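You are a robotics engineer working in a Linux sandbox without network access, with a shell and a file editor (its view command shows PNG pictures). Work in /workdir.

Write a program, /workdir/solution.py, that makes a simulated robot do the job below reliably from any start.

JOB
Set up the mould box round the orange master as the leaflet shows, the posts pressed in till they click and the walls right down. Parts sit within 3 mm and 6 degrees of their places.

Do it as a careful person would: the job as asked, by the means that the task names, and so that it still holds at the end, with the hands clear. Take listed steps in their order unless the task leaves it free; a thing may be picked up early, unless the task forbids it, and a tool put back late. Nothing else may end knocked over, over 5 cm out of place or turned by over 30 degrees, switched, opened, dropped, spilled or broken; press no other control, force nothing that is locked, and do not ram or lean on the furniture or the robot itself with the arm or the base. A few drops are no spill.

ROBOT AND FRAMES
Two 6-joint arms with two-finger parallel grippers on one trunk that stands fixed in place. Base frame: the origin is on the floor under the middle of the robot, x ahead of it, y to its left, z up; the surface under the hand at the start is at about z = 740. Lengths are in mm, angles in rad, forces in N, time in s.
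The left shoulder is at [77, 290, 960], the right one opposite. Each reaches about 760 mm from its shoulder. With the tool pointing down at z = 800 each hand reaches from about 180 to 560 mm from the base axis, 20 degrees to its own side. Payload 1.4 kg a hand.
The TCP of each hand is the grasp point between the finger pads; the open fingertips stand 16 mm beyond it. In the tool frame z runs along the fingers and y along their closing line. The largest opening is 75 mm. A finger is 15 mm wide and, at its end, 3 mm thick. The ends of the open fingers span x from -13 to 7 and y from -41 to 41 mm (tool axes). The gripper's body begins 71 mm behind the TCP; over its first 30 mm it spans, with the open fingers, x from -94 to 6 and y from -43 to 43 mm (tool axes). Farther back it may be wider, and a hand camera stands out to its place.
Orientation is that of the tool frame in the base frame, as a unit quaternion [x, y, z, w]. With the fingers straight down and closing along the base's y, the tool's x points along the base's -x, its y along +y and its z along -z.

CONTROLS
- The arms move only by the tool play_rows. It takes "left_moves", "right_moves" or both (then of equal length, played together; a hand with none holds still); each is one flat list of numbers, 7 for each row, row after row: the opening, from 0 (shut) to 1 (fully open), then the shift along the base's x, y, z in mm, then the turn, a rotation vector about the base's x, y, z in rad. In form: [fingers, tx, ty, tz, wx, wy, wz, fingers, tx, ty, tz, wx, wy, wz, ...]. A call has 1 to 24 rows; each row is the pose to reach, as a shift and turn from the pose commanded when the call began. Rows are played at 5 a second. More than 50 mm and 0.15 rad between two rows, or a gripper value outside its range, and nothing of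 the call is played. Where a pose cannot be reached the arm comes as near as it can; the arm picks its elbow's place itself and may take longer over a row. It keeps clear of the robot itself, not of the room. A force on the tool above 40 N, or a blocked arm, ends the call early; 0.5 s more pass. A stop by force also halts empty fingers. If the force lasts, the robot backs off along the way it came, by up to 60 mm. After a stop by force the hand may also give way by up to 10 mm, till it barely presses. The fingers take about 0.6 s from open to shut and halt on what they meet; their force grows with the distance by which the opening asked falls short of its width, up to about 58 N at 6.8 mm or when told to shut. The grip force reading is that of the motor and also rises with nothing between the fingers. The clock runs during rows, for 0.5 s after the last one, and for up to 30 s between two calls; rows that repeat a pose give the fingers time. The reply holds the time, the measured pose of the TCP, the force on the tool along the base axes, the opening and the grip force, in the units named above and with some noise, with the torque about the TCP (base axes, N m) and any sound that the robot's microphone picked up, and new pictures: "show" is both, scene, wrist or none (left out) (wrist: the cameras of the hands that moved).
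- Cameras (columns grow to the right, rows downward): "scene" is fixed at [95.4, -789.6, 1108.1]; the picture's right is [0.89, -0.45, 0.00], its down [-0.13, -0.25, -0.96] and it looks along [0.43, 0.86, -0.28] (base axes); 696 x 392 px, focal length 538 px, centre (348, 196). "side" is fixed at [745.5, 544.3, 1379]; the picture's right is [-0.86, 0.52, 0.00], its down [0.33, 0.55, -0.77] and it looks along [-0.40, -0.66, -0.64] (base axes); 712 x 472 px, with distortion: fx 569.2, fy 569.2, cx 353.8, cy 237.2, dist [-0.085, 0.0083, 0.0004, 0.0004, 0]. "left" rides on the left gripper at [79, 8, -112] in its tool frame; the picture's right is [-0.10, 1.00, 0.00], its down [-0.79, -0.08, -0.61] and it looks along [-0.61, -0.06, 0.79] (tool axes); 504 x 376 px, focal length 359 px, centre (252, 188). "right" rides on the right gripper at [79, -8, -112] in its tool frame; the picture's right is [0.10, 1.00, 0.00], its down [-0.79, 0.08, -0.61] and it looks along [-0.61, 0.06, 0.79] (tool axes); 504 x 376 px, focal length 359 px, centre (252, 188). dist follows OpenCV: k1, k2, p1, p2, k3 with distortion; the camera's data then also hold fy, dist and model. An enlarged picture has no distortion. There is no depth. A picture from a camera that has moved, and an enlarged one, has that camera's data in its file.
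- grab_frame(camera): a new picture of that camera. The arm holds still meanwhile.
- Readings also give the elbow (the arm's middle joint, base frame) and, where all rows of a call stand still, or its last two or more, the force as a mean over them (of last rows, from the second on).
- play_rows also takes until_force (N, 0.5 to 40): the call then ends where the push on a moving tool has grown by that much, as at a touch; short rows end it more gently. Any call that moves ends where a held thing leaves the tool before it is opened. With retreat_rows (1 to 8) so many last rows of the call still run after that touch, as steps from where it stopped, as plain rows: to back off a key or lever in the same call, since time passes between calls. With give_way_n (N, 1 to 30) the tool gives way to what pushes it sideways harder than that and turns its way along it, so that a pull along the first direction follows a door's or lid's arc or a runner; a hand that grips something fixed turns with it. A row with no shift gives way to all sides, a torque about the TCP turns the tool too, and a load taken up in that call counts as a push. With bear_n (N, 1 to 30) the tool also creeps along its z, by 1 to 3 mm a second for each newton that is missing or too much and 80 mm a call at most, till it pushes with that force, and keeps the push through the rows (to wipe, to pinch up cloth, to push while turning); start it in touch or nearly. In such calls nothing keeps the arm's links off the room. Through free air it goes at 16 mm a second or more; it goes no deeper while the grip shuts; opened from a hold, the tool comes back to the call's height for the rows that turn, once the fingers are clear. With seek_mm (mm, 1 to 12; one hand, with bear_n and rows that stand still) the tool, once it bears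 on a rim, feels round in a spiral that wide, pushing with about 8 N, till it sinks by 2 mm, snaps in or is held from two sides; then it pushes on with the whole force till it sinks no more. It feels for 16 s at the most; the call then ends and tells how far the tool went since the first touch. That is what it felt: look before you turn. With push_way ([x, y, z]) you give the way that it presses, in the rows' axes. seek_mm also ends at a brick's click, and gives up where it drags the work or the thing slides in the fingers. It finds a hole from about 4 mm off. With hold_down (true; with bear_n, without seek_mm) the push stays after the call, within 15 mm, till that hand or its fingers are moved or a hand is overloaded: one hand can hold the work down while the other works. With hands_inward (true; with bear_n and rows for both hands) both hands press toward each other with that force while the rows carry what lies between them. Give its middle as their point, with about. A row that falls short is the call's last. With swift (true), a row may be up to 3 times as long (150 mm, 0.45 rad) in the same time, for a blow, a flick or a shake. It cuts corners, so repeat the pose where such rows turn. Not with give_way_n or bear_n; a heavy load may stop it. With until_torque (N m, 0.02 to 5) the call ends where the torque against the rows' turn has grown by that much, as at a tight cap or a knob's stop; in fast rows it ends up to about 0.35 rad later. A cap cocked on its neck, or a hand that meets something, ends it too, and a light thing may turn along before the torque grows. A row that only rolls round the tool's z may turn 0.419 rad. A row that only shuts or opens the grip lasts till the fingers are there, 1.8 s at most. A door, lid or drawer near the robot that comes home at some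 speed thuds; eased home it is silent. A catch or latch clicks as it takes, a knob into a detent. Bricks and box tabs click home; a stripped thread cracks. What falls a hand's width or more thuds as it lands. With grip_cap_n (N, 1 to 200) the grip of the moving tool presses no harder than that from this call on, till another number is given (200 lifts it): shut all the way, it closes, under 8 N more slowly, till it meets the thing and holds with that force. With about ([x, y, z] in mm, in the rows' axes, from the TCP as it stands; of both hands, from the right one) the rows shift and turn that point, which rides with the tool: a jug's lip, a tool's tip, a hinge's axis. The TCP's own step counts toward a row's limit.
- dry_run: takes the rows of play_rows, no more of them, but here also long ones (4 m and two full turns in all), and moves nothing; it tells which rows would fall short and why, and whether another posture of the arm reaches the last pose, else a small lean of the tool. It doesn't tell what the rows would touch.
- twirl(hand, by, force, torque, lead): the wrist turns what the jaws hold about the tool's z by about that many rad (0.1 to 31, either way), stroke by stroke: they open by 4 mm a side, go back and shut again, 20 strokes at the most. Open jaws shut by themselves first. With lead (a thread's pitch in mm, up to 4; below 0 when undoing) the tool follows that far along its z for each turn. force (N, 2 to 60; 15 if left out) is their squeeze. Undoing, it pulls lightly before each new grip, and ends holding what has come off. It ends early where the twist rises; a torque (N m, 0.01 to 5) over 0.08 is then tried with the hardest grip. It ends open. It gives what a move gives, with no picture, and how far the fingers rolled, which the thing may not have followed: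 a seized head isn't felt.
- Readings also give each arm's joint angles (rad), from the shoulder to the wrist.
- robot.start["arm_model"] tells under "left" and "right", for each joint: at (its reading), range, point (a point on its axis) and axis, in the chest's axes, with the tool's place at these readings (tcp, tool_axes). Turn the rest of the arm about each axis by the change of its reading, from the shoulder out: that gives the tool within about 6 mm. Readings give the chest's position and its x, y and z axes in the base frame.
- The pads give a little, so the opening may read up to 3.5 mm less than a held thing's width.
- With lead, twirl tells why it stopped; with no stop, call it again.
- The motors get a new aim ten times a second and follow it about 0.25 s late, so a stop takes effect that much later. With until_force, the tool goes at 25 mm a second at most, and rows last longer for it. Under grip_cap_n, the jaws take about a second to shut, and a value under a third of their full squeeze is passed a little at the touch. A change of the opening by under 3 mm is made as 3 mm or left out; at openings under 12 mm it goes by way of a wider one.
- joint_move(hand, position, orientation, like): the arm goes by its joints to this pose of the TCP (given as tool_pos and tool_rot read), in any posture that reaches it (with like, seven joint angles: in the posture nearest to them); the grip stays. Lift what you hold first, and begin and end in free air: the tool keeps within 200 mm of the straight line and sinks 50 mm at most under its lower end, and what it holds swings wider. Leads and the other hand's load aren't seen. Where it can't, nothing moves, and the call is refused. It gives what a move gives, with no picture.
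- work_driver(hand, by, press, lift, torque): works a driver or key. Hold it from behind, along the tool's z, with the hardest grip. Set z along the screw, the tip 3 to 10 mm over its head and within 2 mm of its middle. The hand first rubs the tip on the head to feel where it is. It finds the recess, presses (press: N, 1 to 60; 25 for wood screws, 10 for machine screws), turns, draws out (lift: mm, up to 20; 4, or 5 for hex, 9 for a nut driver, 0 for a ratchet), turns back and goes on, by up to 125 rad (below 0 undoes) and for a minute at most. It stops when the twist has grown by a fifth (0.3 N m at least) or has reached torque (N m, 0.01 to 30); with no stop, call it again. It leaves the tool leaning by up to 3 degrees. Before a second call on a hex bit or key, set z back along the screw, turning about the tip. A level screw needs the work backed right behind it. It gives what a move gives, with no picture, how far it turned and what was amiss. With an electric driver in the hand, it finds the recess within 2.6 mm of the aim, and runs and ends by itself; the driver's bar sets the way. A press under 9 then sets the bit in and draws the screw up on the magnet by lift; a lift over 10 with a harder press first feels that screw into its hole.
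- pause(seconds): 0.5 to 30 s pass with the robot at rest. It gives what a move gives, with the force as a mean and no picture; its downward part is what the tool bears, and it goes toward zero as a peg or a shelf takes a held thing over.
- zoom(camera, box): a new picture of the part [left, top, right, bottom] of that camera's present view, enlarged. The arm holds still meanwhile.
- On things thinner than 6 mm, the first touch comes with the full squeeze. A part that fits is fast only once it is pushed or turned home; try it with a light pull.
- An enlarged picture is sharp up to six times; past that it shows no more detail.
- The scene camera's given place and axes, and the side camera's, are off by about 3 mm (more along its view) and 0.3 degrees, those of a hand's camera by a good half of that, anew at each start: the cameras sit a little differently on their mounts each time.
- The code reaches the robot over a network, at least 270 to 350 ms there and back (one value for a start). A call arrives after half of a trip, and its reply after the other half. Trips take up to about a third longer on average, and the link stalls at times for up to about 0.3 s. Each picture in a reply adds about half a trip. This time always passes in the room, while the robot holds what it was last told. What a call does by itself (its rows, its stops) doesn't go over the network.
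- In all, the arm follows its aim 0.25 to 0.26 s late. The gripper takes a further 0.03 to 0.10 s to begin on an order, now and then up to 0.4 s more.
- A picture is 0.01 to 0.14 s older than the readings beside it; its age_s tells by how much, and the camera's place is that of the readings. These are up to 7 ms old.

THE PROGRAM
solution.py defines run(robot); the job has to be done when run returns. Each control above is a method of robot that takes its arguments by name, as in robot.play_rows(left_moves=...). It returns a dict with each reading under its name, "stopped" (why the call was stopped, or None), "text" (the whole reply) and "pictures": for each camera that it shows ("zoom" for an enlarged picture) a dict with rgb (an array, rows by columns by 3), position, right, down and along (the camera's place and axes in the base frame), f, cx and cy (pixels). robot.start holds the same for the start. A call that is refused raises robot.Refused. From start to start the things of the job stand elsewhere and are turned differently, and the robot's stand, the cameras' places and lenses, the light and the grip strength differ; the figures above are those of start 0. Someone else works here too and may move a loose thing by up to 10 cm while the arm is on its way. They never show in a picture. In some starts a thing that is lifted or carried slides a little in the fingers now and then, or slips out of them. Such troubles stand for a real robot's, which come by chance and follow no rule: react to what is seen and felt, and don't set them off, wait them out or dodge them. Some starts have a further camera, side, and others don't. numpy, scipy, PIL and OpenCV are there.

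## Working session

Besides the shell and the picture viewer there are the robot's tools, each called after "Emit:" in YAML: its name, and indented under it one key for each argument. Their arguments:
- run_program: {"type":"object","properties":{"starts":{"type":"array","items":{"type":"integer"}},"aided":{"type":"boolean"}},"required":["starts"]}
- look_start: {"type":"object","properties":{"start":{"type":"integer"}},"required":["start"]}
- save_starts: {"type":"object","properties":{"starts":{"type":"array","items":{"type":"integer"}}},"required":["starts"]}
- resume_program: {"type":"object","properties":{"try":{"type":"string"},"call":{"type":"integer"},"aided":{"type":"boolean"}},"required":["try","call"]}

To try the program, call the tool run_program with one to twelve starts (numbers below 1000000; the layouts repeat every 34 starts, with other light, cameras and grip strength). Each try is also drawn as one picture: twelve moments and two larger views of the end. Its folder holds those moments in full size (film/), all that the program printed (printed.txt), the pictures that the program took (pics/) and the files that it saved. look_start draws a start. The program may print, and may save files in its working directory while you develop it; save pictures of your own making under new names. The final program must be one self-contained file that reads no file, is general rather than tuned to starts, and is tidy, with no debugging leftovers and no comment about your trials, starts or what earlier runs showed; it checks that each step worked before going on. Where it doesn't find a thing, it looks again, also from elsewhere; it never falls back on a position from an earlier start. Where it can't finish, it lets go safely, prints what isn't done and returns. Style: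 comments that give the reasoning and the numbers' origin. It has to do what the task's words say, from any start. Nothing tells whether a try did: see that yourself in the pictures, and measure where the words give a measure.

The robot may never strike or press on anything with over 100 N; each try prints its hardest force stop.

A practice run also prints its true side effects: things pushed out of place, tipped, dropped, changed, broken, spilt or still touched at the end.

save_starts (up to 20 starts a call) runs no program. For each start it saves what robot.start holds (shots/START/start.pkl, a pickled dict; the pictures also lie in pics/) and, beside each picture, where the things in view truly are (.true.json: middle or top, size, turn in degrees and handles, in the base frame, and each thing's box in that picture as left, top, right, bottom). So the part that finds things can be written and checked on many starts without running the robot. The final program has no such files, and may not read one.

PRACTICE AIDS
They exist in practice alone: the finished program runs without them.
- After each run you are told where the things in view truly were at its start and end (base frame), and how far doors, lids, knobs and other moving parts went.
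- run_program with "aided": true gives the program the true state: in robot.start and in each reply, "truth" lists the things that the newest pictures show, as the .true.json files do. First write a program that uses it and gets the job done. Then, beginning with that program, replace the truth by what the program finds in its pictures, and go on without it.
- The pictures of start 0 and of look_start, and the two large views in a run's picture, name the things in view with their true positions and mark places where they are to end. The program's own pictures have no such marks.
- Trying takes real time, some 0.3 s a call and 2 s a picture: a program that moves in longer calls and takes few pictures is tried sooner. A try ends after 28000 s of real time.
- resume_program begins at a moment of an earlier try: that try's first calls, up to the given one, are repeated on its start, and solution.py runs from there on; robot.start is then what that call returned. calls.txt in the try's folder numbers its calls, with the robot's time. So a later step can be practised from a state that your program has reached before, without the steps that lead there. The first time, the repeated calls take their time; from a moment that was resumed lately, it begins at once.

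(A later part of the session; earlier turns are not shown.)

```bash
cd /workdir && cat src/g_scene.py
```

```text
# ---------------------------------------------------------------- knowing where things are

COUNTS = {kind: len(places) for kind, places in STEPS}
# Places to look at, each a hand's picture apart: a first round, and a second one between them.
FIRST_LOOKS = [(x, y) for y, xs in ((130, (330, 490, 650)), (350, (650, 490, 330)), (-50, (330, 490, 650)), (-250, (650, 490, 330))) for x in xs]
SECOND_LOOKS = [(x, y) for y in (460, 240, 40, -150, -350) for x in (260, 410, 570, 720)]
FLOOR = np.array([(x, y, TABLE) for x in range(150, 720, 6) for y in range(-380, 550, 6)])


def like_turn(kind, T, near):
    """Of the poses that look the same as T, the one nearest to another."""
    if kind.round:
        return nudged(pose(near[:3, :3], T[:3, 3]), np.zeros(3), turn_between(near[:3, 2], T[:3, 2]))
    return max(T @ kind.turns, key=lambda U: (U[:3, :3] * near[:3, :3]).sum())


def farthest(kind, A, B):
    """How far (mm) the corner that moves most goes from one pose to the other."""
    return np.linalg.norm(apply(A, kind.corners) - apply(like_turn(kind, B, A), kind.corners), axis=1).max()


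def levelled(kind, T):
    """The pose with its tilt taken out, if it is near one of the kind's ways to rest."""
    ups = [rest[2, :3] @ turn[:3, :3] for rest in kind.rests for turn in kind.turns]
    up = T[:3, :3] @ max(ups, key=lambda up: up @ T[2, :3])
    if up[2] < np.cos(8 * DEG):
        return T
    return nudged(T @ pose(None, kind.middle), np.zeros(3), np.cross(up, UP)) @ pose(None, -kind.middle)


def rested(thing, slabs):
    """Pictures put things up to 4 mm too low: the pose raised till it is free of the table and the slabs, if so little does it."""
    for up in np.arange(0, 6, 0.5):
        points = apply(thing.T, thing.kind.shape.points) + up * UP
        if points[:, 2].min() > TABLE - 0.3 and all(slab.kind.bulk.distance(apply(inv(slab.T), points)).min() > 1 for slab in slabs):
            return shifted(thing.T, up * UP)
    return thing.T


class Scene:
    """The arms' cameras, and what they have shown of the things on the table."""

    def __init__(self, robot):
        self.robot = robot
        self.arms = [Arm(robot, "left"), Arm(robot, "right")]
        self.things, self.plate, self.wood = [], None, np.zeros(len(FLOOR), bool)
        self.working, self.parked, self.watcher = self.arms[0], None, None

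    def partner(self, arm):
        return self.arms[arm is self.arms[0]]

    def others(self, *some):
        return [thing for thing in self.things if thing not in some]

    def built(self):
        return [thing for thing in self.things if thing.place is not None]

    def height(self):
        """A height at which the hand clears everything; a post in its holder is the tallest loose thing."""
        resting = self.others(*[arm.held for arm in self.arms])
        return max([TABLE + 76] + [apply(thing.T, thing.kind.corners)[:, 2].max() for thing in resting]) + 28

    def park(self, arm):
        if self.parked is not arm:
            arm.travel(arm.true.forward(arm.berth), self.height())
        self.parked, self.watcher = arm, None

    def travel(self, arm, goal):
        self.park(self.partner(arm))
        self.working = arm
        arm.travel(goal, self.height())

    def post_watcher(self, arm, shape, T, tools, target):
        """Aims the idle arm's camera at the target, from where it sees a shape at T from another side than the working arm's.

        It keeps 50 mm clear of the working arm, as that stands and at the given tool poses.
        """
        other, middle = self.partner(arm), apply(T, shape.points.mean(0))
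        slants = (30, 43, 56, 70) if target[2] > self.height() else (30, 43, 56)
        poses = np.array([other.aimed(target, azimuth * DEG, slant, distance)
                          for azimuth in range(-135, 136, 15) for slant in slants for distance in (330, 390, 450, 510)])
        q, margin = other.solve(poses)
        postures = np.vstack([arm.q, arm.solve(tools)[0]])
        covers = [(hand_shape(round(arm.width)), tools[0], 3.0), *[(thing.kind.shape, thing.T, 0.0) for thing in self.built()]]
        merits = np.zeros(len(poses))
        for i in np.flatnonzero((margin > 0.05) & (other.lowest(poses) > self.height())):
            other.lens.pose = poses[i] @ other.mount
            ray = middle - other.lens.pose[:3, 3]
            merits[i] = shown(other.lens, shape, T, covers) * (0.3 + abs(unit(ray) @ tools[0, :3, 1])) / np.linalg.norm(ray)
        for i in np.argsort(-merits)[:np.count_nonzero(merits)]:
            if spacing(arm, postures, other, np.linspace(other.q, q[i], 4)[1:]) > 50:
                self.parked, self.watcher = None, other
                # A stop may leave it a little short, which only moves the picture.
                with suppress(Stopped):
                    other.travel(poses[i], self.height())
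                return

    def turn_to(self, arm, target, *how):
        """Brings the arm's camera to bear on a point; tells whether the arm can do so."""
        goal = arm.facing(self.height() - 20, np.asarray(target, float), *how)
        if goal is not None:
            if not arm.held:
                arm.opening = 75.0
            with suppress(Stopped):
                self.travel(arm, goal)
                return True
        return False

    def nearer_arm(self, point):
        return min(self.arms, key=lambda arm: np.linalg.norm(arm.true.origin[:2] - point[:2]) - 120 * (arm is self.working))

    def covers(self, view, *but):
        """What may hide something in this view, the other hand included; the margins allow for the doubt about its place."""
        hands = [(hand_shape(round(arm.width + 1)), arm.tool, 3.0) for arm in self.arms if np.linalg.norm((arm.tool @ arm.mount - view.pose)[:3, 3]) > 50]
        held = [(arm.held.kind.shape, arm.part, 2.0) for arm in self.arms if arm.held and arm.held not in but]
        return hands + held + [(thing.kind.shape, thing.T, 1.0) for thing in self.others(*but, *[arm.held for arm in self.arms])
                               if view.inside(view.project(thing.middle), -view.f / 3)]

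    def set_plate(self, T):
        self.plate.T = T
        for thing in self.built():
            thing.T = T @ thing.place

    # ------------------------------------------------------------ the arms' own errors

    def spot_plate(self, view, centre, radius):
        """The plate's pose in a wide picture whose camera may be some degrees off, or None."""
        fits = [fit([(view, [])], PLATE.shape, T, (20, 20, 12, 3, 3, 4), reach)
                for score, T in search(view, PLATE, centre, radius, 5.0, 3) if score > 0.3 for reach in (16, 8)]
        T, support = max(fits, key=lambda found: found[1], default=(None, 0))
        self.robot.note("spot", support, T)  #DEV
        return T if support > 0.45 else None

    def calibrate(self):
        """Sees the plate from seven postures of each arm and finds the joints' errors that make them agree."""
        for arm in self.arms:
            if not arm.find_mount(arm.view(self.robot.start["pictures"][arm.side])):
                arm.grip(75.0)
                arm.find_mount(arm.picture())
        for _ in range(3):
            sightings, T = [], None
            for x, y in sorted(FIRST_LOOKS + SECOND_LOOKS + [(450, 0)], key=lambda at: np.hypot(at[0] - 450, at[1]))[:12]:
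                arm = self.nearer_arm(np.array([x, y + 1]))
                if T is None and self.turn_to(arm, [x, y, TABLE], 400, 0, 15):
                    T = self.spot_plate(arm.picture(), np.array([x, y]), 220)
            if T is None:
                continue
            for arm in self.arms:
                for how in ((290, 0, 25, 0), (250, 35, 35, 15), (250, -35, 35, -15), (260, 0, 52, 0),
                            (250, 0, 15, 60), (250, 0, 15, -60), (330, 0, 35, 0)):
                    if self.turn_to(arm, [*T[:2, 3], TABLE + PLATE_TOP], *how):
                        view = arm.picture()
                        seen = self.spot_plate(view, T[:2, 3], 140)
                        if seen is not None:
                            sightings.append((arm, view.q, inv(view.pose) @ seen))
                            self.agree(sightings)
                            T = arm.true.forward(view.q) @ arm.mount @ sightings[-1][2]
            if all(sum(arm is s[0] for s in sightings) >= 4 for arm in self.arms):
                T, misses = self.agree(sightings)
                print("cal", len(sightings), misses.max().round(1), [(a.true.offsets / DEG).round(1) for a in self.arms])  #DEV
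                # The joints' play leaves about 1 mm; far more means that the plate was moved meanwhile.
                if np.sort(misses)[-2] < 4:
                    self.plate = Thing(PLATE, T)
                    self.things.append(self.plate)
                    return
        raise Trouble("the base plate wasn't found")

    def agree(self, sightings):
        """Sets the joints' offsets; gives the plate's pose and how far (mm) each sighting misses it."""
        def seen():
            return [arm.true.forward(q) @ arm.mount @ T for arm, q, T in sightings]

        def plate(x):
            return pose(rot_z(x[14] * DEG), [x[12], x[13], TABLE])

        def misses(x):
            for arm, offsets in zip(self.arms, x[:12].reshape(2, 6)):
                arm.true.set_offsets(offsets * DEG)
            # A turn counts as it would at 300 mm; the plate looks the same turned by half a turn.
            gaps = [np.r_[gap(plate(x), T @ PLATE.turns[int(T[:3, 0] @ plate(x)[:3, 0] < 0)])] for T in seen()]
            return np.r_[(gaps * np.array([1, 1, 1, 300, 300, 300])).ravel(), x[:12] / np.tile([0.8, 0.6, 0.7, 2, 2, 2.5], 2)]

        last = seen()[-1]
        first = np.r_[np.zeros(12), last[:2, 3], np.arctan2(last[1, 0], last[0, 0]) / DEG]
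        x = least_squares(misses, first, loss="soft_l1", max_nfev=40).x
        return plate(x), np.sqrt((misses(x)[:-12].reshape(-1, 6) ** 2).mean(1))

    # ------------------------------------------------------------ the plate

    def assembly(self, *but):
        shape = Shape()
        for thing in [self.plate, *self.built()]:
            if thing not in but:
                shape.join(thing.kind.shape, inv(self.plate.T) @ thing.T)
        return shape

    def see_plate(self, view, reach, *but):
        """The pose of the plate, with what is built on it, as this view has it; None if it isn't about where it was."""
        shape, last = self.assembly(*but), self.plate.T
        covers = self.covers(view, self.plate, *[thing for thing in self.built() if thing not in but])
        spread = (reach, reach, 3, 0.7, 0.7, 1.5)
        T, support = best_fit([(view, covers)], shape, last, [], spread, reach)
        if support < 0.5:
            turned = [last @ pose(rot_z(a * DEG)) for a in (-2, 0, 2)]
            T, support = best_fit([(view, covers)], shape, last, sweep(view, shape, turned, lattice(reach + 4, reach + 4, 4), covers), spread, reach)
        self.robot.note("plate", view.side, support, self.plate.T, T, view.tool, [(t.kind.name, t.place) for t in self.built() if t not in but])  #DEV
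        return T if support > 0.38 else None

    def find_plate(self):
        """Faces the plate with an empty hand; someone may have moved it by up to 10 cm."""
        for arm, turn in product([self.watcher or self.working, self.partner(self.watcher or self.working)], (0, 35, -35)):
            if not arm.held and self.turn_to(arm, self.plate.middle, 300, turn, 20):
                view = arm.picture()
                T = self.see_plate(view, 8)
                if T is None:
                    T = self.spot_plate(view, self.plate.middle, 150)
                if T is not None:
                    return self.set_plate(like_turn(PLATE, pose(rot_z(np.arctan2(T[1, 0], T[0, 0])), [*T[:2, 3], TABLE]), self.plate.T))
        raise Trouble("the base plate isn't seen")

    # ------------------------------------------------------------ the parts

    def examine(self, arm, kind, starts, but=()):
        """Fits a thing that lies about at one of these poses in an enlarged picture.

        Gives its pose, and how well the edges bear it out (None if it is hidden).
        """
        view = arm.zoom(apply(starts[0], kind.corners))
        covers, spread = self.covers(view, *but), (5, 5, 2, 1.5, 1.5, 4)
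        if shown(view, kind.shape, starts[0], covers) < 0.2:
            return starts[0], None
        fits = [fit([(view, covers)], kind.shape, start, spread, reach) for start in starts for reach in (5, 2.5)]
        if 0.15 < max(support for _, support in fits) < 0.65:
            fits += [fit([(view, covers)], kind.shape, shifted(start, step * way), spread, 3)
                     for start in starts[:2] for way in view.pose[:3, :2].T for step in (-4.5, 4.5)]
        self.robot.note("examine", arm.side, kind.name, starts[0], fits, view.tool)  #DEV
        return max(fits, key=lambda found: found[1])

    def taken(self, kind, T, but=()):
        """Whether a known thing is where this one is supposed to be; holders do hold things."""
        middle = apply(T, kind.middle)
        return kind in COUNTS and any(np.linalg.norm(thing.middle - middle) < 18 if thing.kind is kind else
                                      thing.kind.shape.distance(apply(inv(thing.T), middle[None]))[0] < 0 for thing in self.others(*but))

    def missing(self, kind):
        return max(COUNTS[kind] - sum(thing.kind is kind for thing in self.things), 0)

    def free_places(self, kind):
        done = [thing.place for thing in self.built() if thing.kind is kind and thing.home]
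        return np.array([place for place in dict(STEPS)[kind] if not any(np.allclose(place[:2, 3], T[:2, 3]) for T in done)])

    def sighted(self, arm, view, kind, centre, radius, but=()):
        """What the arm's present view shows of a kind, besides the known things, as (merit, pose), best first."""
        found = []
        for score, T in search(view, kind, centre, radius, 2.8):
            reach = min(np.linalg.norm(apply(T, kind.middle) - other.true.origin) for other in self.arms)
            if score > 0.4 and reach < 760 and not self.taken(kind, T, but) and len(found) <= COUNTS.get(kind, 0):
                T, support = self.examine(arm, kind, [T, *end_for_end(kind, T)[::2]] if T[2, 2] < 0.5 else [T], but)
                self.robot.note("cand", arm.side, kind.name, score, support or 0, T)  #DEV
                if support and support > 0.4:
                    found.append((score * support, levelled(kind, T)))
        return sorted(found, key=lambda entry: -entry[0])

    def confirm(self, arm, kind, T, but=()):
        """Looks from another side, where a picture or a shadow no longer fits. Gives the thing, or None."""
        middle = apply(T, kind.middle)
        for turn in (40, -40, 0):
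            if self.turn_to(arm, middle, 240, turn, 25):
                for merit, again in self.sighted(arm, arm.picture(), kind, middle, 16, but)[:1]:
                    self.robot.note("confirm", kind.name, merit, np.linalg.norm(apply(again, kind.middle) - middle), again)  #DEV
                    if merit > 0.28 and np.linalg.norm(apply(again, kind.middle) - middle) < 10:
                        return Thing(kind, again, merit)
                if turn < 0:
                    break
        return None

    def survey(self, looks, kinds, holders):
        """Looks at places for parts of these kinds; notes what looks like holders, and where bare wood shows."""
        for x, y, turn in looks:
            arm = self.arms[0] if y > 20 else self.arms[1]
            if self.turn_to(arm, [x, y, TABLE], 340, turn, 5):
                view, centre = arm.picture(), np.array([x, y])
                pixels = view.project(FLOOR)
                self.wood |= view.inside(pixels) & (sample(view.clear(), pixels) > 0.5) & (np.abs(sample(view.tints(), pixels)) < [0.08, 0.15, 0.6]).all(1)
                for kind in holders:
                    for score, T in search(view, kind, centre, 300, 4.0, 3):
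                        T, support = fit([(view, [])], kind.shape, T, (5, 5, 1, 0.7, 0.7, 5), 5)
                        holders[kind].append((score * support, T))
                found = [(*entry, kind) for kind in kinds for entry in self.sighted(arm, view, kind, centre, 260)]
                for merit, T, kind in sorted(found, key=lambda entry: -entry[0]):
                    # A picture in the leaflet may pass for a part, until a better one turns up.
                    weakest = min((thing for thing in self.things if thing.kind is kind), key=lambda thing: thing.merit, default=None)
                    if (self.missing(kind) or merit > weakest.merit - 0.1) and not self.taken(kind, T):
                        thing = self.confirm(arm, kind, T)
                        if thing and not self.taken(kind, thing.T) and (self.missing(kind) or thing.merit > weakest.merit):
                            self.things = [*self.others(None if self.missing(kind) else weakest), thing]

    def bare(self, spot, radius):
        """Whether nothing unknown lies round a spot of the table."""
        return self.wood[np.hypot(*(FLOOR - spot)[:, :2].T) < radius].mean() > 0.92

    def find_holder(self, kind, candidates):
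        """Wood on wood is easily mistaken, so the likeliest places of a holder are looked at from close by."""
        strangers = np.array([[*thing.middle[:2], TABLE + 10] for thing in self.things if thing.kind is not (POST if kind is POST_HOLDER else FUNNEL)])
        candidates = [(merit, T) for merit, T in candidates if kind.bulk.distance(apply(inv(T), strangers)).min() > 0]
        likeliest = [candidates[i][1] for i in apart(np.array([T[:2, 3] for _, T in candidates]), np.array([merit for merit, _ in candidates]), 4)]
        for T in likeliest:
            if self.turn_to(self.nearer_arm(T[:3, 3]), T[:3, 3], 260, 30, 10):
                for merit, found in self.sighted(self.working, self.working.picture(), kind, T[:3, 3], 16)[:1]:
                    self.robot.note("confirm", kind.name, merit, 0, found)  #DEV
                    if merit > 0.3:
                        return [Thing(kind, found)]
        return [Thing(kind, T) for T in likeliest[:1]]

    def find_all(self):
        """Finds the loose parts anew, and the holders, which only have to be kept clear of."""
        before, holders = self.things, {POST_HOLDER: [], FUNNEL_HOLDER: []}
        self.things = [self.plate, *[thing for thing in before if thing.place is not None or thing.astray or thing is self.working.held]]
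        self.wood[:] = False
        self.survey([(x, y, 0) for x, y in FIRST_LOOKS], [kind for kind in COUNTS if self.missing(kind)], holders)
        for x, y in SECOND_LOOKS:
            if any(map(self.missing, COUNTS)):
                self.survey([(x, y, 20)], [kind for kind in COUNTS if self.missing(kind)], holders)
        # The four walls stand in a row in their holder.
        rack = [thing for thing in before if thing.kind is WALL_HOLDER]
        walls = [thing for thing in self.others(*self.built()) if thing.kind in (WHITE, BLUE) and not thing.astray]
        if len(walls) == 4 and not rack:
            yaw = np.angle(sum((wall.T[0, 0] + 1j * wall.T[1, 0]) ** 2 for wall in walls)) / 2
            rack = [Thing(WALL_HOLDER, pose(rot_z(yaw), [*np.mean([wall.middle for wall in walls], 0)[:2], TABLE]))]
        self.things += rack
        for kind, candidates in holders.items():
            self.things += self.find_holder(kind, candidates)
        for kind in [kind for kind in COUNTS for _ in range(self.missing(kind))]:
            last = next((thing.middle for thing in before if thing.kind is kind and not self.taken(kind, thing.T)), self.plate.middle)[:2]
            self.seek(kind, sorted([tuple(last), *FIRST_LOOKS, *SECOND_LOOKS], key=lambda at: np.linalg.norm(at - last)))
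        for thing, arm in product(self.things, self.arms):
            self.wood |= thing.kind.bulk.distance(apply(inv(thing.T), FLOOR + 10 * UP)) < 12
            arm.far = max(arm.far, apply(thing.T, thing.kind.corners)[:, 0].max())
        self.robot.note("things", [(t.kind.name, t.T) for t in self.things])  #DEV

    # ------------------------------------------------------------ parts that have fallen

    def look_round(self, arms, target):
        """Pictures of a place from three sides for each arm; where it is on the plate, that puts the cameras' places right."""
        views = []
        for arm, (turn, slant) in product(arms, ((40, 35), (0, 10), (-40, 35))):
            if self.turn_to(arm, target, 240, turn, slant):
                views.append(arm.picture())
                T = self.see_plate(views[-1], 8) if np.hypot(*(target - self.plate.middle)[:2]) < 90 else None
                if T is not None:
                    views[-1].move(self.plate.T @ inv(T))
        return views

    def lodge(self, thing, clicked=False):
        """Counts a part as built in if it sits in a free place, and as home if it is right down. Tells whether it sits."""
        for place in self.free_places(thing.kind):
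            place = inv(self.plate.T) @ like_turn(thing.kind, self.plate.T @ place, thing.T)
            shift, turn = gap(self.plate.T @ place, thing.T)
            if np.hypot(*shift[:2]) < 3 and shift[2] < thing.kind.inside and np.linalg.norm(turn) < 6 * DEG:
                thing.home, thing.astray = clicked if thing.kind is POST else shift[2] < 2, False
                thing.place = place if thing.home else shifted(place, max(shift[2], 0) * UP)
                thing.T = self.plate.T @ thing.place
                return True
        return False

    def seek(self, kind, looks):
        """Looks at places in turn for a part that may lie anyhow, and adds it to the things. Tells whether it was found."""
        def screened(view):
            view.covers += [(thing.kind.shape, thing.T, 1.0) for thing in self.things if thing.kind is kind and thing is not self.working.held]
            return view

        tried = []
        for at in np.array(looks):
            arm = self.nearer_arm(at)
            if self.turn_to(arm, [*at, TABLE], 320, 0, 5):
                for score, T in search(screened(arm.picture()), kind, at, 200, 4.0, 4, kind.falls()):
                    middle = apply(T, kind.middle)
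                    self.robot.note("fallen?", kind.name, score, middle)  #DEV
                    if score > 0.42 and len(tried) < 8 and all(np.hypot(*(middle - other)[:2]) > 30 for other in tried):
                        tried.append(middle)
                        T, merit = locate([(screened(view), self.covers(view)) for view in self.look_round([arm], middle)], kind, middle)
                        self.robot.note("fallen", kind.name, merit, T)  #DEV
                        if merit > 0.38 and not self.taken(kind, T):
                            # A white wall is the same upside down.
                            self.things.append(Thing(kind, end_for_end(kind, T)[0] if kind is WHITE and T[2, 2] < 0 else T))
                            self.things[-1].astray = not self.lodge(self.things[-1])
                            return True
        return False

    def find_strays(self):
        """Seeks the parts that may have fallen, round where they were last. Tells whether there were some, and all were found."""
        strays = [thing for thing in self.things if thing.astray and thing is not self.working.held]
        self.things = self.others(*strays)
        return bool(strays) and all([self.seek(thing.kind, thing.middle[:2] + [(0, 0), (70, 50), (-70, 50), (0, -90)]) for thing in strays])
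```

```bash
cd /workdir && cat nl.py; ls runs | tail -30
```

```text
import sys,pickle,numpy as np
from scipy.spatial.transform import Rotation
np.set_printoptions(precision=1,suppress=True,linewidth=220)
def g(A,B): return np.r_[B[:3,3]-A[:3,3],np.degrees(Rotation.from_matrix(B[:3,:3]@A[:3,:3].T).as_rotvec())]
def d6(v): v=np.array(np.r_[v],float); v[3:]=np.degrees(v[3:]); return v
MID={'post':23.5,'master':16,'white wall':26,'blue wall':26,'bridge':9,'funnel':23}
def terr(D,i,held,P,tool):
    tr=D['log'][i][2].get('truth')
    if not tr or not held: return ()
    T=tool@held[1]; m=T[:3,3]+T[:3,2]*MID[held[0]]
    pl=[t for t in tr if 'base plate' in t['name']]; pa=[t for t in tr if held[0] in t['name'] and 'holder' not in t['name']]
    if not pl or not pa: return ()
    pa=min(pa,key=lambda t:np.linalg.norm(t['centre']-m))
    e=(m-P[:3,3]-[0,0,12])-(np.array(pa['centre'])-pl[0]['centre'])
    R=T[:3,:3] if held[0] in('white wall','blue wall','bridge') else np.eye(3)
    return ('ERR',e@R)
def jerr(D,i,name,T,P):
    """estimate - truth of the part relative to the plate"""
    tr=None
    for j in (i,i-1):
        tr=D['log'][j][2].get('truth')
        if tr and any('base plate' in t['name'] for t in tr) and any(name in t['name'] for t in tr): break
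    if not tr: return ()
    m=T[:3,3]+T[:3,2]*MID[name]
    pl=[t for t in tr if 'base plate' in t['name']]; pa=[t for t in tr if name in t['name'] and 'holder' not in t['name']]
    if not pl or not pa: return ()
    pa=min(pa,key=lambda t:np.linalg.norm(t['centre']-m))
    e=(m-P[:3,3]-[0,0,12])-(np.array(pa['centre'])-pl[0]['centre'])
    R=T[:3,:3] if name in('white wall','blue wall','bridge') else np.eye(3)
    return ('ERR',e@R)
def show(d,lo=0,hi=10**9,only=None,skip=('spot','examine','cand','confirm','holders','things','nudge')):
    D=pickle.load(open(d+'/log.pkl','rb'))
    held=None
    for n in D['notes']:
        i,k=n[:2]; a=n[2:]
        if k=='held': held=(a[1],a[4] if a[2]>0.4 else a[3])
        if k=='move' or k=='placed': held=None
        if not lo<=i<=hi or (k not in only if only else k in skip): continue
        if k=='plate': a=(a[0][0],'%.2f'%a[1],g(a[2],a[3]))
        elif k=='joint': a=(a[0],np.array2string(a[1],precision=2),a[2],g(a[3],a[4]))+jerr(D,i,a[0],a[4],a[5])
        elif k=='held': a=(a[1],'%.2f'%a[2],g(a[3],a[4]))
        elif k=='take': a=(a[0],a[1],g(a[2],a[3]),a[5])
        elif k=='move': a=(a[0],a[1],'%.1f'%a[2],'tilt %.0f'%np.degrees(np.arccos(-a[3][2,2])),None if a[4] is None else a[4][:2,3])
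        elif k in('landed',): a=(d6(a[0]),)
        elif k=='gripped': a=(a[0],d6(a[1]))
        elif k in('sunk0','sunk','pressed','off'): a=(d6(a[0]),)+a[1:]
        elif k=='press':
            r=D['log'][i][2]; sd='left' if 'left_moves' in D['log'][i][1] else 'right'
            a=(a[0],d6(a[1]),r[sd+'_wrist_force'],[l for l in r['text'].split('\n') if 'heard' in l])
        elif k=='placed': a=(a[0],'%.2f'%a[1],d6(a[2]))
        elif k=='cand': a=(a[1],'%.2f %.2f'%a[2:4],a[4][:3,3])
        elif k=='confirm': a=(a[0],'%.2f %.1f'%a[1:3],a[3][:3,3])
        elif k=='check': a=(a[0],a[1],'%.2f %.2f'%a[2:4],d6(a[4]))
        elif k=='fallen?': a=(a[0],'%.2f'%a[1],a[2])
        elif k=='fallen': a=(a[0],'%.2f'%a[1])+((a[2][:3,3],'up',np.round(a[2][2,:3],2).tolist()) if a[2] is not None else ())
        elif k=='pass': a=(a[0],a[1],'%.1f'%a[2],a[3][:3,3],'z',np.round(a[3][:3,2],2).tolist(),'taker z',np.round(a[4][:3,2],2).tolist())
        elif k=='examine': a=(a[0][0],a[1],a[2][:3,3],' '.join('%.2f'%f[1] for f in a[3]),g(a[2],max(a[3],key=lambda f:f[1])[0]))
        print(i,k,*a)
    return D
if __name__=='__main__':
    a=sys.argv[1:]; show(a[0],*[int(x) for x in a[1:3]],only=a[3].split(',') if len(a)>3 else None)
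018_start81
018_start82
018_start84
018_start92
018_start94
018_start96
019_start50
019_start64
019_start66
019_start67
019_start70
019_start72
019_start75
019_start77
019_start81
019_start84
019_start87
019_start89
020_start64
020_start66
020_start68
020_start71
020_start73
020_start77
020_start78
020_start79
020_start81
020_start85
020_start87
020_start89
```

```bash
cd /workdir && export OMP_NUM_THREADS=1 OPENBLAS_NUM_THREADS=1; cat runs/020_start85/printed.txt | head -30; python3 nl.py runs/020_start85 500 1100 move,trouble,pass,placed,gripped,fallen | cut -c1-200
```

```text
cal 14 1.0 [array([ 0.3, -0.2, -0.6, -2.1,  0.6,  3. ]), array([ 0.5,  0.2, -0.4, -0.5,  1.6,  3. ])]
DRILL white wall lift [477. -80. 787.] 447
DRILL blue wall lift [431. -59. 796.] 532
TROUBLE Trouble the bridge can't be set there as it is held 1024
TROUBLE Trouble the bridge has slid in the fingers 1032
TROUBLE Moved the bridge didn't stay in its place 1074
DRILL funnel way [673. 363. 865.] 1131
TROUBLE Moved the funnel slipped out 1134
TROUBLE Moved no way was found to move a funnel 1147
TROUBLE Moved no way was found to move a funnel 1162
TROUBLE Moved no way was found to move a funnel 1175
TROUBLE Moved no way was found to move a funnel 1188
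TROUBLE Moved no way was found to move a funnel 1201
TROUBLE Moved no way was found to move a funnel 1214
TROUBLE Moved no way was found to move a funnel 1227
TROUBLE Moved no way was found to move a funnel 1240
TROUBLE Moved no way was found to move a funnel 1253
TROUBLE Moved no way was found to move a funnel 1266
TROUBLE Moved no way was found to move a funnel 1279
Stopped: no way was found to move a funnel.
Not built in: 1 x funnel.
cpu 308 s, wall 2332 s, 1283 calls {'play_rows': [799, 1269.4], 'joint_move': [3, 0.9], 'grab_frame': [252, 147.3], 'zoom': [226, 147.3], 'pause': [3, 1.8]}
519 placed white wall 0.86 [ 0.1  0.  -0.3  0.2 -0.  -0. ]
519 move blue wall left 3.0 tilt 24 [-55.   0.]
529 gripped 3.9 [1.7 0.8 1.2 0.1 0.  0.2]
562 placed blue wall 0.83 [ 0.1  0.6 -0.1  0.1 -0.2  0.5]
562 move blue wall right 6.2 tilt 24 None
571 gripped 3.9 [ 1.   0.8  1.8  0.1 -0.3 -0.1]
574 pass right blue wall 39.9 [366.8 -72.  948. ] z [0.21, 0.76, -0.61] taker z [0.51, -0.7, -0.5]
587 gripped 4.2 [-0.7  0.4  0.1  0.7  0.3 -0.1]
592 pass left blue wall 40.3 [458.5 -31.8 993.3] z [-0.04, -0.79, -0.62] taker z [0.42, 0.85, -0.31]
603 gripped 3.9 [-0.5  0.4  0.4 -0.2  0.1  0.4]
608 pass right blue wall 40.1 [496.1 -17.3 961.2] z [0.14, 0.88, -0.45] taker z [0.11, -0.85, -0.52]
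618 gripped 3.9 [-2.7  0.  -0.1  0.8 -0.1 -0.6]
624 pass left blue wall 40.1 [ 394.2 -125.6  964.1] z [0.08, -0.92, -0.38] taker z [0.21, 0.8, -0.56]
632 gripped 3.6 [ 0.  -0.   1.5 -0.  -0.   0. ]
638 pass right blue wall 40.3 [452.9 -46.4 949.1] z [0.23, 0.69, -0.68] taker z [0.36, -0.93, -0.08]
648 gripped 3.9 [ 0.8  0.3 -0.3  0.4  0.8 -0.1]
653 pass left blue wall 40.1 [ 393.5 -125.4  964.2] z [0.08, -0.92, -0.38] taker z [0.21, 0.8, -0.57]
661 gripped 3.9 [ 0.6 -0.6  1.7 -0.2 -0.1 -0.2]
667 pass right blue wall 40.4 [453.1 -45.2 948.7] z [0.23, 0.69, -0.68] taker z [0.36, -0.93, -0.08]
677 gripped 3.9 [ 0.   0.2 -0.8  0.2  0.7 -0.2]
682 pass left blue wall 40.1 [ 393.4 -126.5  964.6] z [0.08, -0.92, -0.38] taker z [0.21, 0.8, -0.57]
691 gripped 3.9 [-1.1 -0.3  0.3 -0.5  0.4 -0.3]
697 pass right blue wall 40.4 [452.6 -44.9 950. ] z [0.23, 0.69, -0.68] taker z [0.36, -0.93, -0.07]
706 gripped 3.9 [ 0.5  0.2  1.3  0.2 -0.2 -0.3]
711 pass left blue wall 40.1 [ 393.8 -125.1  963. ] z [0.08, -0.92, -0.38] taker z [0.21, 0.79, -0.57]
719 gripped 3.6 [ 0.6  0.2 -0.1 -0.3 -0.3 -0.1]
725 pass right blue wall 40.4 [452.7 -45.8 950.4] z [0.23, 0.69, -0.68] taker z [0.36, -0.93, -0.07]
734 gripped 3.9 [-0.2 -0.   1.5 -0.  -0.   0.1]
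739 pass left blue wall 40.1 [ 394.1 -125.3  963.4] z [0.08, -0.92, -0.38] taker z [0.21, 0.79, -0.57]
747 gripped 3.9 [-0.   0.1  1.6 -0.1 -0.1  0. ]
753 pass right blue wall 40.3 [453.  -44.6 948.2] z [0.23, 0.69, -0.68] taker z [0.37, -0.92, -0.09]
762 gripped 3.9 [-0.7 -0.  -0.4  0.5  0.2 -0.6]
767 pass left blue wall 40.1 [494.9 106.7 997.3] z [0.2, -0.83, -0.52] taker z [0.05, 0.9, -0.43]
776 gripped 4.2 [-0.7 -0.  -0.1  0.4 -0.1  0.1]
782 pass right blue wall 40.1 [496.7 -16.6 961.8] z [0.14, 0.88, -0.45] taker z [0.1, -0.85, -0.51]
792 gripped 3.9 [-4.3  0.2 -1.2  1.   0.2 -0.7]
798 pass left blue wall 40.2 [ 393.3 -126.1  964.7] z [0.08, -0.92, -0.38] taker z [0.21, 0.81, -0.55]
806 gripped 3.9 [ 1.4 -0.6  1.5 -0.1 -0.1 -0.2]
812 pass right blue wall 40.3 [453.  -45.3 948.2] z [0.23, 0.69, -0.68] taker z [0.39, -0.92, -0.1]
821 gripped 3.9 [-0.1  1.2 -0.4  0.2  0.3 -0.1]
826 pass left blue wall 40.1 [494.9 105.4 997.6] z [0.2, -0.83, -0.52] taker z [0.06, 0.89, -0.45]
835 gripped 4.2 [-0.   0.6  1.   0.  -0.2  0.2]
841 pass right blue wall 40.1 [385.8 -79.  989.9] z [0.22, 0.81, -0.55] taker z [0.19, -0.92, -0.34]
851 gripped 4.2 [ 1.3 -0.   1.2  0.5 -0.4  0.2]
857 pass left blue wall 40.1 [495.6 106.5 993.5] z [0.2, -0.83, -0.52] taker z [0.06, 0.89, -0.46]
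866 gripped 4.2 [-1.3 -0.6 -0.1  0.   0.   0.2]
872 pass right blue wall 40.1 [385.6 -78.4 991.8] z [0.22, 0.81, -0.55] taker z [0.18, -0.92, -0.34]
882 gripped 3.9 [-2.   0.1 -1.   1.  -0.2 -0.2]
888 pass left blue wall 40.2 [ 393.2 -126.8  964.4] z [0.08, -0.92, -0.38] taker z [0.21, 0.81, -0.55]
897 gripped 3.9 [-1.   1.  -0.1 -1.   0.8  0. ]
903 pass right blue wall 40.3 [451.6 -44.8 950.8] z [0.23, 0.69, -0.68] taker z [0.37, -0.92, -0.09]
913 gripped 3.9 [-0.2 -0.3  0.9  0.3 -0.1 -0. ]
918 pass left blue wall 40.1 [494.  107.4 996.4] z [0.2, -0.83, -0.52] taker z [0.06, 0.89, -0.45]
928 gripped 4.2 [-0.6  1.1  0.5  1.   0.7  0.4]
934 pass right blue wall 40.1 [386.4 -80.  989.2] z [0.22, 0.81, -0.55] taker z [0.18, -0.92, -0.35]
944 gripped 4.2 [-1.   0.2 -0.7  0.7 -0.1  0.6]
950 pass left blue wall 40.1 [401.4 -71.  947. ] z [0.08, -0.92, -0.38] taker z [0.2, 0.8, -0.57]
961 gripped 3.9 [-1.2 -0.2 -0.3  0.1  0.5  0.3]
967 pass right blue wall 7.5 [ 484.8 -124.1  939.3] z [0.77, 0.49, -0.41] taker z [0.63, -0.68, -0.38]
977 gripped 4.2 [-0.9 -0.  -0.1  0.1  0.  -0.5]
1013 placed blue wall 0.72 [-0.2 -0.5 -0.1  0.4 -0.   0.2]
1013 move bridge left 26.7 tilt 50 None
1022 gripped 25.2 [ 1.5  0.5  3.2 -0.  -0.2 -0. ]
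1023 trouble the bridge can't be set there as it is held
1027 pass left bridge 2.2 [496.9 -36.2 949.4] z [0.26, -0.69, -0.67] taker z [0.34, 0.74, -0.58]
1031 trouble the bridge has slid in the fingers
1073 placed bridge 0.83 [ 0.7 -2.2  2.9  0.3 -1.7 -1.8]
1073 trouble the bridge didn't stay in its place
1087 fallen bridge 0.73 [505.5 109.1 798.2] up [-0.02, -0.01, 1.0]
1087 move bridge left 2.0 tilt 15 [0. 0.]
1094 gripped 25.2 [ 0.9 -0.1  2.8 -0.1 -0.2 -0. ]
```

```bash
cd /workdir && cat src/c_parts.py
```

```text
# ---------------------------------------------------------------- the things of the job (sizes in mm)

TABLE = 740.0
PLATE_TOP, HOLDER_TOP = 16.0, 20.0
SOCKETS = [(x, y) for x in (-55, 55) for y in (-42, 42)]
HOLDER_SOCKETS = [(x, y) for x in (-26, 26) for y in (-26, 26)]


def add_sockets(shape, places, z):
    for at in places:
        shape.loop(rectangle(7.4, 7.4, z, at), 4, 1.5, 0.5)
        shape.loop(rectangle(6.2, 6.2, z - 1.25, at), 3, 1.5)


def slab(hx, hy, top):
    """A block with rounded corners and a 1 mm chamfer round its top."""
    shape = Shape().solid(np.vstack([rectangle(hx, hy, 0), rectangle(hx, hy, top - 1.5)]))
    shape.loop(rectangle(hx, hy, top - 1), 7, 7, 0.5)
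    shape.loop(rectangle(hx - 1, hy - 1, top), 7, 7, 0.5)
    shape.loop(rectangle(hx, hy, 0.3), 7, 7)
    return shape


def plate_shape():
    shape = slab(85, 70, PLATE_TOP)
    add_sockets(shape, SOCKETS, PLATE_TOP)
    shape.circle(2.75, 24, 6)
    shape.flank(4, 17, 4, 21.5, 2)
    return shape


def post_holder_shape():
    shape = slab(52, 52, HOLDER_TOP)
    add_sockets(shape, HOLDER_SOCKETS, HOLDER_TOP)
    return shape


def funnel_holder_shape():
    shape = slab(28, 28, 24)
    shape.circle(6.2, 22.7, 12)
    return shape


def post_shape():
    """Origin at the shoulder: a core with four corner bars, tapered on top, and the tenon below."""
    shape = Shape().solid(box_corners((-5, 5), (-5, 5), (0, 54)))
    shape.solid(np.vstack([rectangle(6, 6, 0), rectangle(6, 6, -8), rectangle(5, 5, -9)]))
    for k in range(4):
        R = rot_z(k * np.pi / 2)
        low, mid, top = (np.array([[s, s, z], [10, s, z], [10, 10, z], [s, 10, z]]) @ R.T
                         for s, z in ((2.85, 0), (2.85, 53), (4.45, 56)))
        shape.solid(np.vstack([low, mid, top]))
        shape.loop(top, 2, 0.7)
        shape.line(low[2], top[2], 4, 1)
        for i in (1, 3):
            shape.line(low[i], mid[i], 4, 1, 0.7)
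            shape.line(low[i], low[2], 2, 0.7)
        shape.line(R @ [6, 6, 0], R @ [6, 6, -8], 2.3, 0.7)
        shape.line(R @ [5, -2.85, 54], R @ [5, 2.85, 54], 2.2, 0.7, 0.7)
    shape.loop(rectangle(5, 5, -9), 2, 0.7, 0.7)
    shape.loop(rectangle(6, 6, -8), 2.2, 0.7, 0.7)
    return shape


def wall_shape(half, notch):
    """Origin in the middle of the lower edge; x runs along the wall."""
    rim = [(half, 0), (half, 52), *notch, *[(-x, z) for x, z in notch[::-1]], (-half, 52), (-half, 0)]
    shape = Shape().solid(box_corners((-half, half), (-2.5, 2.5), (0, min(z for _, z in rim[1:-1]))))
    for sign in (-1, 1):
        if notch:
            shape.solid([[sign * x, y, z] for x, z in rim[:4] for y in (-2.5, 2.5)])
        shape.loop(np.array([[x, sign * 2.5, z] for x, z in rim]), 3.5, 0.7)
    # Seen edge-on, as it is in the hand, only the short edges tell where a wall is along itself.
    for x, z in rim:
        shape.line([x, -2.5, z], [x, 2.5, z], 0.6, 0.7, 1.5)
    for x in (-half, half) if notch else ():
        shape.line([x, -2.5, 48], [x, 2.5, 48], 0.6, 0.7, 0.5)      # a seam
    return shape


def bridge_shape():
    """Origin on the ground between the feet; the bar spans z 9 to 18."""
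    shape = Shape().solid(box_corners((-69, 69), (-13, 13), (9, 17.5)))
    shape.loop(rectangle(68.8, 12.8, 17.7), 3.5, 1)
    for sign in (-1, 1):
        foot = [(58.1, 9), (61.1, 0), (69, 0), (69, 17.5)]
        shape.solid([[sign * x, y, z] for x, z in foot for y in (-13, 13)])
        shape.line([-58, sign * 13, 9], [58, sign * 13, 9], 4, 1)
        for z in (0, 9):            # the foot's lower edge, and its seam with the bar
            shape.line([sign * 69, -13, z], [sign * 69, 13, z], 3, 1)
        for (x0, z0), (x1, z1) in zip(foot, foot[1:]):
            for y in (-13, 13):
                shape.line([sign * x0, y, z0], [sign * x1, y, z1], 2.5, 0.7)
        shape.line([sign * 61.1, -13, 0], [sign * 61.1, 13, 0], 3, 1)
    shape.circle(7.5, 18, 12, 0.5)
    shape.circle(6.2, 16.7, 16)
    shape.circle(6.2, 9, 16)
    return shape


def funnel_shape():
    """Origin at the tip of the spout."""
    shape = Shape().solid(np.vstack([ring(24, 46, 32), ring(24, 35, 32), ring(10.4, 16.7, 32), ring(10.4, 15, 32)]))
    shape.solid(np.vstack([ring(5.75, 15), ring(5.75, 0)]))
    shape.circle(24, 46, 36)
    shape.circle(22.1, 46, 36, 0.7)
    shape.circle(24, 35, 30, 0.5)
    shape.circle(10.4, 15, 18, 0.7)
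    shape.circle(5.6, 0.3, 14)
    shape.flank(24, 35, 24, 46, 3)
    shape.flank(10.4, 16.7, 24, 35, 6)
    shape.flank(5.75, 1, 5.75, 15, 4)
    return shape


def master_shape():
    shape = Shape().solid(np.vstack([ring(23.3, 1, 32), ring(23.3, 30, 32), ring(21.8, 32, 32)]))
    shape.circle(21.8, 32, 36)
    shape.circle(19.2, 32, 36)
    shape.circle(23.3, 1, 36, 0.5)
    shape.circle(4.5, 1, 12)                # the hole for the plate's pin
    shape.flank(23.3, 2, 23.3, 29, 7)
    return shape


def hold(tip, tilt, lean=0.0, skew=0.0):
    """Tool pose in a part's axes: the fingers close along y and end at `tip`.

    A tilt (degrees) above 0 lowers the hand's camera; lean and skew set the pads askew on the part.
    """
    R = rot_z(skew * DEG) @ rot([lean * DEG, 0, 0]) @ rot([0, -tilt * DEG, 0]) @ np.diag([-1.0, 1, -1])
    return pose(R, tip - R @ [1, 0, 16])


def all_round(R, at, width, beyond, tilts=(*range(-165, -29, 15), *range(75, 181, 15))):
    """Holds for a part that has fallen: they close along R's y through the point `at`, which the fingertips pass by `beyond`."""
    return [(pose(R, at) @ hold(np.zeros(3), tilt) @ pose(None, [0, 0, beyond]), width, 3) for tilt in tilts]


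class Kind:
    """A kind of thing: its looks, its like turns about z, the ways it rests and the ways to hold it.

    `entry` is the height above its place at which it meets the lead-in on its way down; below `inside` it is past it.
    """

    def __init__(self, name, shape, colour, turns, rests, grips=(), entry=0, inside=0):
        self.name, self.shape, self.colour = name, shape, colour
        self.turns = np.array([pose(rot_z(2 * np.pi * k / turns)) for k in range(turns)])
        self.round = turns > 4
        self.corners = np.vstack(shape.corners)
        self.middle = (self.corners.min(0) + self.corners.max(0)) / 2
        self.bulk = Shape().solid(self.corners)
        points = np.random.default_rng(0).uniform(self.corners.min(0), self.corners.max(0), (600, 3))
        self.core = points[shape.distance(points) < -0.8]
        self.rests = [self.resting(R, height) for R, height in rests]
        self.holds = np.array([T for T, _, _ in grips])
        self.widths = np.array([width for _, width, _ in grips])
        self.costs = np.array([cost for _, _, cost in grips])
        # A part that is gripped askew turns till it lies flat on the pads: that hold is listed before its askew ones.
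        self.square = np.array([np.abs(T[:3, 1]).max() > 0.9999 for T in self.holds], bool)
        self.settled = np.maximum.accumulate(np.arange(len(grips)) * self.square).astype(int)
        self.entry, self.inside, self.tip = entry, inside, self.corners[:, 2].min() * UP

    def resting(self, R, height):
        """The pose with this turn, the middle over the origin and the lowest corner at a height over the table."""
        return pose(R, [*-(R @ self.middle)[:2], TABLE + height - (self.corners @ R[2]).min()])

    def falls(self):
        """Poses about 15 degrees apart for all the ways in which it may lie or lean: low down, or on top of the box."""
        ups = np.zeros((0, 3))
        for up in [*np.eye(3), *-np.eye(3), *unit(np.random.default_rng(0).normal(size=(2000, 3)))]:
            if not (ups @ (self.turns[:, :3, :3] @ up).T > np.cos(13 * DEG)).any():
                ups = np.vstack([ups, up])
        turns = [rot([0, -np.arccos(z), 0]) @ rot_z(-np.arctan2(y, x)) for x, y, z in ups]
        return [self.resting(R, height) for R in turns for height in (8, 50)]

    def skin(self, rest):
        """Points of a resting thing that show its colour from wherever above it is seen."""
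        points, (low, *_, high) = apply(rest, self.core), np.sort(apply(rest, self.corners)[:, 2])
        points = points[points[:, 2] > low + 0.45 * (high - low)][:24]
        if self.colour == "metal" and np.abs(rest[2, :3]).max() > 0.999:        # its sides mirror the table
            points[:, 2] = high
        return points


LEVEL, ON_SIDE = np.eye(3), rot([0, np.pi / 2, 0])
ENDWAYS = rot([np.pi / 2, 0, 0])        # for holds that close along a part's z


def post_grips():
    grips = [(hold([0, 0, 32], tilt), 20, abs(tilt) / 40) for tilt in (0, 12, 24, 36, 48, -12, -24)]
    # Held aslant, a post can be both taken off the table and stood up.
    grips += [(hold([-2.5 * np.sign(tilt), 0, z], tilt), 20, 1.5) for tilt in (-42, -48, -54, 54, 59, 64) for z in (36, 42)]
    # From straight above, a lying post can only be laid elsewhere: by its sides or by its ends.
    grips += [(hold([-2.5 * np.sign(tilt), 0, z], tilt), 20, abs(z - 28) / 20 + abs(abs(tilt) - 90) / 40)
              for tilt in (-70, -90, -110, 70, 90, 110) for z in (8, 18, 28, 38, 48)]
    grips += [(pose(R, [0, 0, 23.5]) @ hold([0, 0, -3], 0), 65, 2.5) for R in (ENDWAYS, ENDWAYS.T)]
    return grips + all_round(LEVEL, [0, 0, 12], 20, 6, (130, 150, 165, 180, -165, -150, -130))


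def wall_grips(half):
    grips = [(hold([x, 0, 33], tilt, lean), round(5 + 38 * np.sin(abs(lean) * DEG)), abs(tilt) / 40 + abs(x) / 30 + abs(lean))
             for tilt in (0, 12, 24, 36, 48, 58, -12, -24) for x in (-20, -10, 0, 10, 20)
             for lean in (0, -3, 3, -6, 6, -9, 9, -12, 12, -16, 16)]
    # A wall that lies flat can only be taken by its upper and lower edges: beside the notch, or at an end that juts out.
    grips += [grip for R in (ENDWAYS, ENDWAYS.T) for x in (-25, 25, 3.5 - half, half - 3.5)
              for grip in all_round(R, [x, 0, 26], 52, 0.5, range(-45, 46, 15))]
    # One that leans on something is taken by its faces, if need be only 9 mm from an edge.
    grips += [grip for x in (-15, 15) for grip in all_round(LEVEL, [x, 0, 26], 5, -8)]
    return grips + [(hold([x, 0, z], tilt), 5, 6) for x in (9 - half, -20, 20, half - 9) for z in (9, 43) for tilt in range(-165, 181, 15)
                    if np.cos(tilt * DEG) * (z - 26) > 0 or np.sin(tilt * DEG) * x < -20]


def bridge_grips():
    grips = [(hold([x, 0, 7], tilt, 0, skew), round(26 / np.cos(skew * DEG) + 24 * abs(np.tan(skew * DEG))),
              abs(tilt) / 40 + abs(x) / 30 + abs(skew) / 5)
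             for tilt in (0, 15, 30, 42, 50, 57, -15) for x in (0, -22, 22, -50, 50) for skew in (0, -15, 15, -30, 30, -42, 42)]
    grips += [grip for x in (-45, -22, 22, 45) for grip in all_round(LEVEL, [x, 0, 13.5], 26, 2.5, (-60, -30, 120, 150, 165, 180, -165, -150, -120))]
    return grips + [grip for R in (ENDWAYS, ENDWAYS.T) for x in (-30, 30) for grip in all_round(R, [x, 0, 13.5], 9, 3, range(-45, 46, 15))]


def cup_grips(width, heights):
    """The fingertips pass the axis by 6 mm, so that the pads' faces hold the widest part."""
    return [(hold([1 + 6 * np.sin(tilt * DEG), 0, z], tilt), width, abs(tilt - 10) / 40 + (z - heights[0]) / 8)
            for tilt in (0, 10, 20, 28, 36, 43, 50, 57, -12) for z in heights]


def master_grips():
    ends = [grip for R in (ENDWAYS, ENDWAYS.T) for grip in all_round(R, [0, 0, 16], 32, -4, [0])]
    return cup_grips(46.6, (14, 21)) + all_round(LEVEL, [0, 0, 16], 46.6, 5) + ends


def funnel_grips():
    return cup_grips(48, (29, 34)) + all_round(LEVEL, [0, 0, 39], 48, 4) + all_round(LEVEL, [0, 0, 6], 11.5, 5, (90, 120, 150, 180, -150, -120, -90))


PLATE = Kind("base plate", plate_shape(), "dark", 2, [(LEVEL, 0)])
POST = Kind("post", post_shape(), "metal", 4, [(LEVEL, HOLDER_TOP - 9), (ON_SIDE, 0)], post_grips(), 9, 4.5)
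MASTER = Kind("master", master_shape(), "orange", 24, [(LEVEL, 1)], master_grips(), 8, 3.5)
WHITE = Kind("white wall", wall_shape(49.5, []), "white", 2, [(LEVEL, 8)], wall_grips(49.5), 56, 45)
BLUE = Kind("blue wall", wall_shape(36.5, [(15.1, 52), (13.7, 48)]), "blue", 2, [(LEVEL, 8)], wall_grips(36.5), 56, 45)
BRIDGE = Kind("bridge", bridge_shape(), "yellow", 2, [(LEVEL, 0)], bridge_grips(), 4, 2)
FUNNEL = Kind("funnel", funnel_shape(), "red", 24, [(LEVEL, 0), (LEVEL, 9)], funnel_grips(), 15, 10.5)
POST_HOLDER = Kind("post holder", post_holder_shape(), "brown", 4, [(LEVEL, 0)])
WALL_HOLDER = Kind("wall holder", slab(58, 96, HOLDER_TOP), "brown", 2, [(LEVEL, 0)])
FUNNEL_HOLDER = Kind("funnel holder", funnel_holder_shape(), "brown", 4, [(LEVEL, 0)])

# The leaflet's steps in their order, with the parts' places in the plate's axes.
STEPS = [(POST, [pose(None, [x, y, PLATE_TOP]) for x, y in SOCKETS]),
         (MASTER, [pose(None, [0, 0, PLATE_TOP])]),
         (WHITE, [pose(None, [0, y, PLATE_TOP]) for y in (-42, 42)]),
         (BLUE, [pose(rot_z(np.pi / 2), [x, 0, PLATE_TOP]) for x in (-55, 55)]),
         (BRIDGE, [pose(None, [0, 0, PLATE_TOP + 39])]),
         (FUNNEL, [pose(None, [0, 0, PLATE_TOP + 42])])]


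class Thing:
    def __init__(self, kind, T, merit=1.0):
        self.kind, self.T, self.merit = kind, T, merit
        self.place = None               # its place in the plate's axes, once it is built in
        self.home = False               # whether it is right down there, and a post has clicked
        self.astray = False             # whether it may have fallen, and so may lie anyhow
        self.failures = 0               # how often in a row it couldn't be taken, or didn't go in

    @property
    def middle(self):
        return apply(self.T, self.kind.middle)

    @property
    def lying(self):
        return self.T[2, 2] < 0.5


# ---------------------------------------------------------------- the hand (tool axes)

def hand_solids(width):
    """Corners of the convex pieces of the hand at this opening."""
    sections = [[(6.5, 2.5, 16), (-4.5, 2.5, 16)], [(6.5, 6, 0), (-20, 4, 0)], [(6.5, 13, -22), (-42, 7, -22)],
                [(6.5, 18, -35), (-60, 10, -35)], [(6.5, 22, -48), (-93, 12, -48)], [(6.5, 23, -72), (-93, 23, -72)]]
    solids = [np.array([[x, sign * (width / 2 + y * outer), z] for x, y, z in a + b for outer in (0, 1)])
              for a, b in zip(sections, sections[1:]) for sign in (-1, 1)]
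    solids.append(box_corners((-94, 7), (-43, 43), (-100, -62)))
    solids.append(np.vstack([ring(31, z, 8) for z in (-100, -200)]) + [-44, 0, 0])
    solids.append(box_corners((72, 102), (-22, 22), (-137, -107)))      # the camera, on either hand
    solids.append(box_corners((-15, 72), (-13, 13), (-132, -120)))      # its stalk
    return solids


@lru_cache(None)
def hand_shape(width, whole=False):
    """The part of a hand that lies before its own camera, or the whole."""
    shape = Shape()
    for corners in hand_solids(width)[:None if whole else 11]:
        shape.solid(corners)
    return shape


@lru_cache(None)
def hand_points(width):
    """Points on the hand's edges and across its faces, and the room that each should keep."""
    points = []
    for corners in hand_solids(width):
        step = 4 if corners[:, 2].max() > -30 else 9
        for face in ConvexHull(corners).simplices:
            for a, b in zip(corners[face], corners[np.roll(face, 1)]):
                points.append(np.linspace(a, b, 2 + int(np.linalg.norm(b - a) / step)))
    points = np.unique(np.vstack(points).round(1), axis=0)
    # Errors of the tool's angle count the more the farther a point is from the fingertips.
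    return points, np.minimum(np.linalg.norm(points - [0, 0, 16], axis=1) / 30, 4)


def finger_edges():
    """The edges that a hand's camera sees of its fully open fingers."""
    shape = Shape()
    for sign in (-1, 1):
        side = np.array([1, sign, 1])
        shape.line(side * [5.3, 41.7, 8.4], side * [5.3, 45.0, -10.6], 1.5, 1)
        shape.line(side * [5.3, 45.0, -10.6], side * [5.3, 63.8, -55.6], 2.3, 2)
        shape.line(side * [-12.6, 37.5, 8.4], side * [-41.8, 38.8, -27.6], 2.4, 2)
        shape.line(side * [3.8, 37.5, 15], side * [-4.2, 37.5, 15], 1.1, 0.5)
    return shape
```

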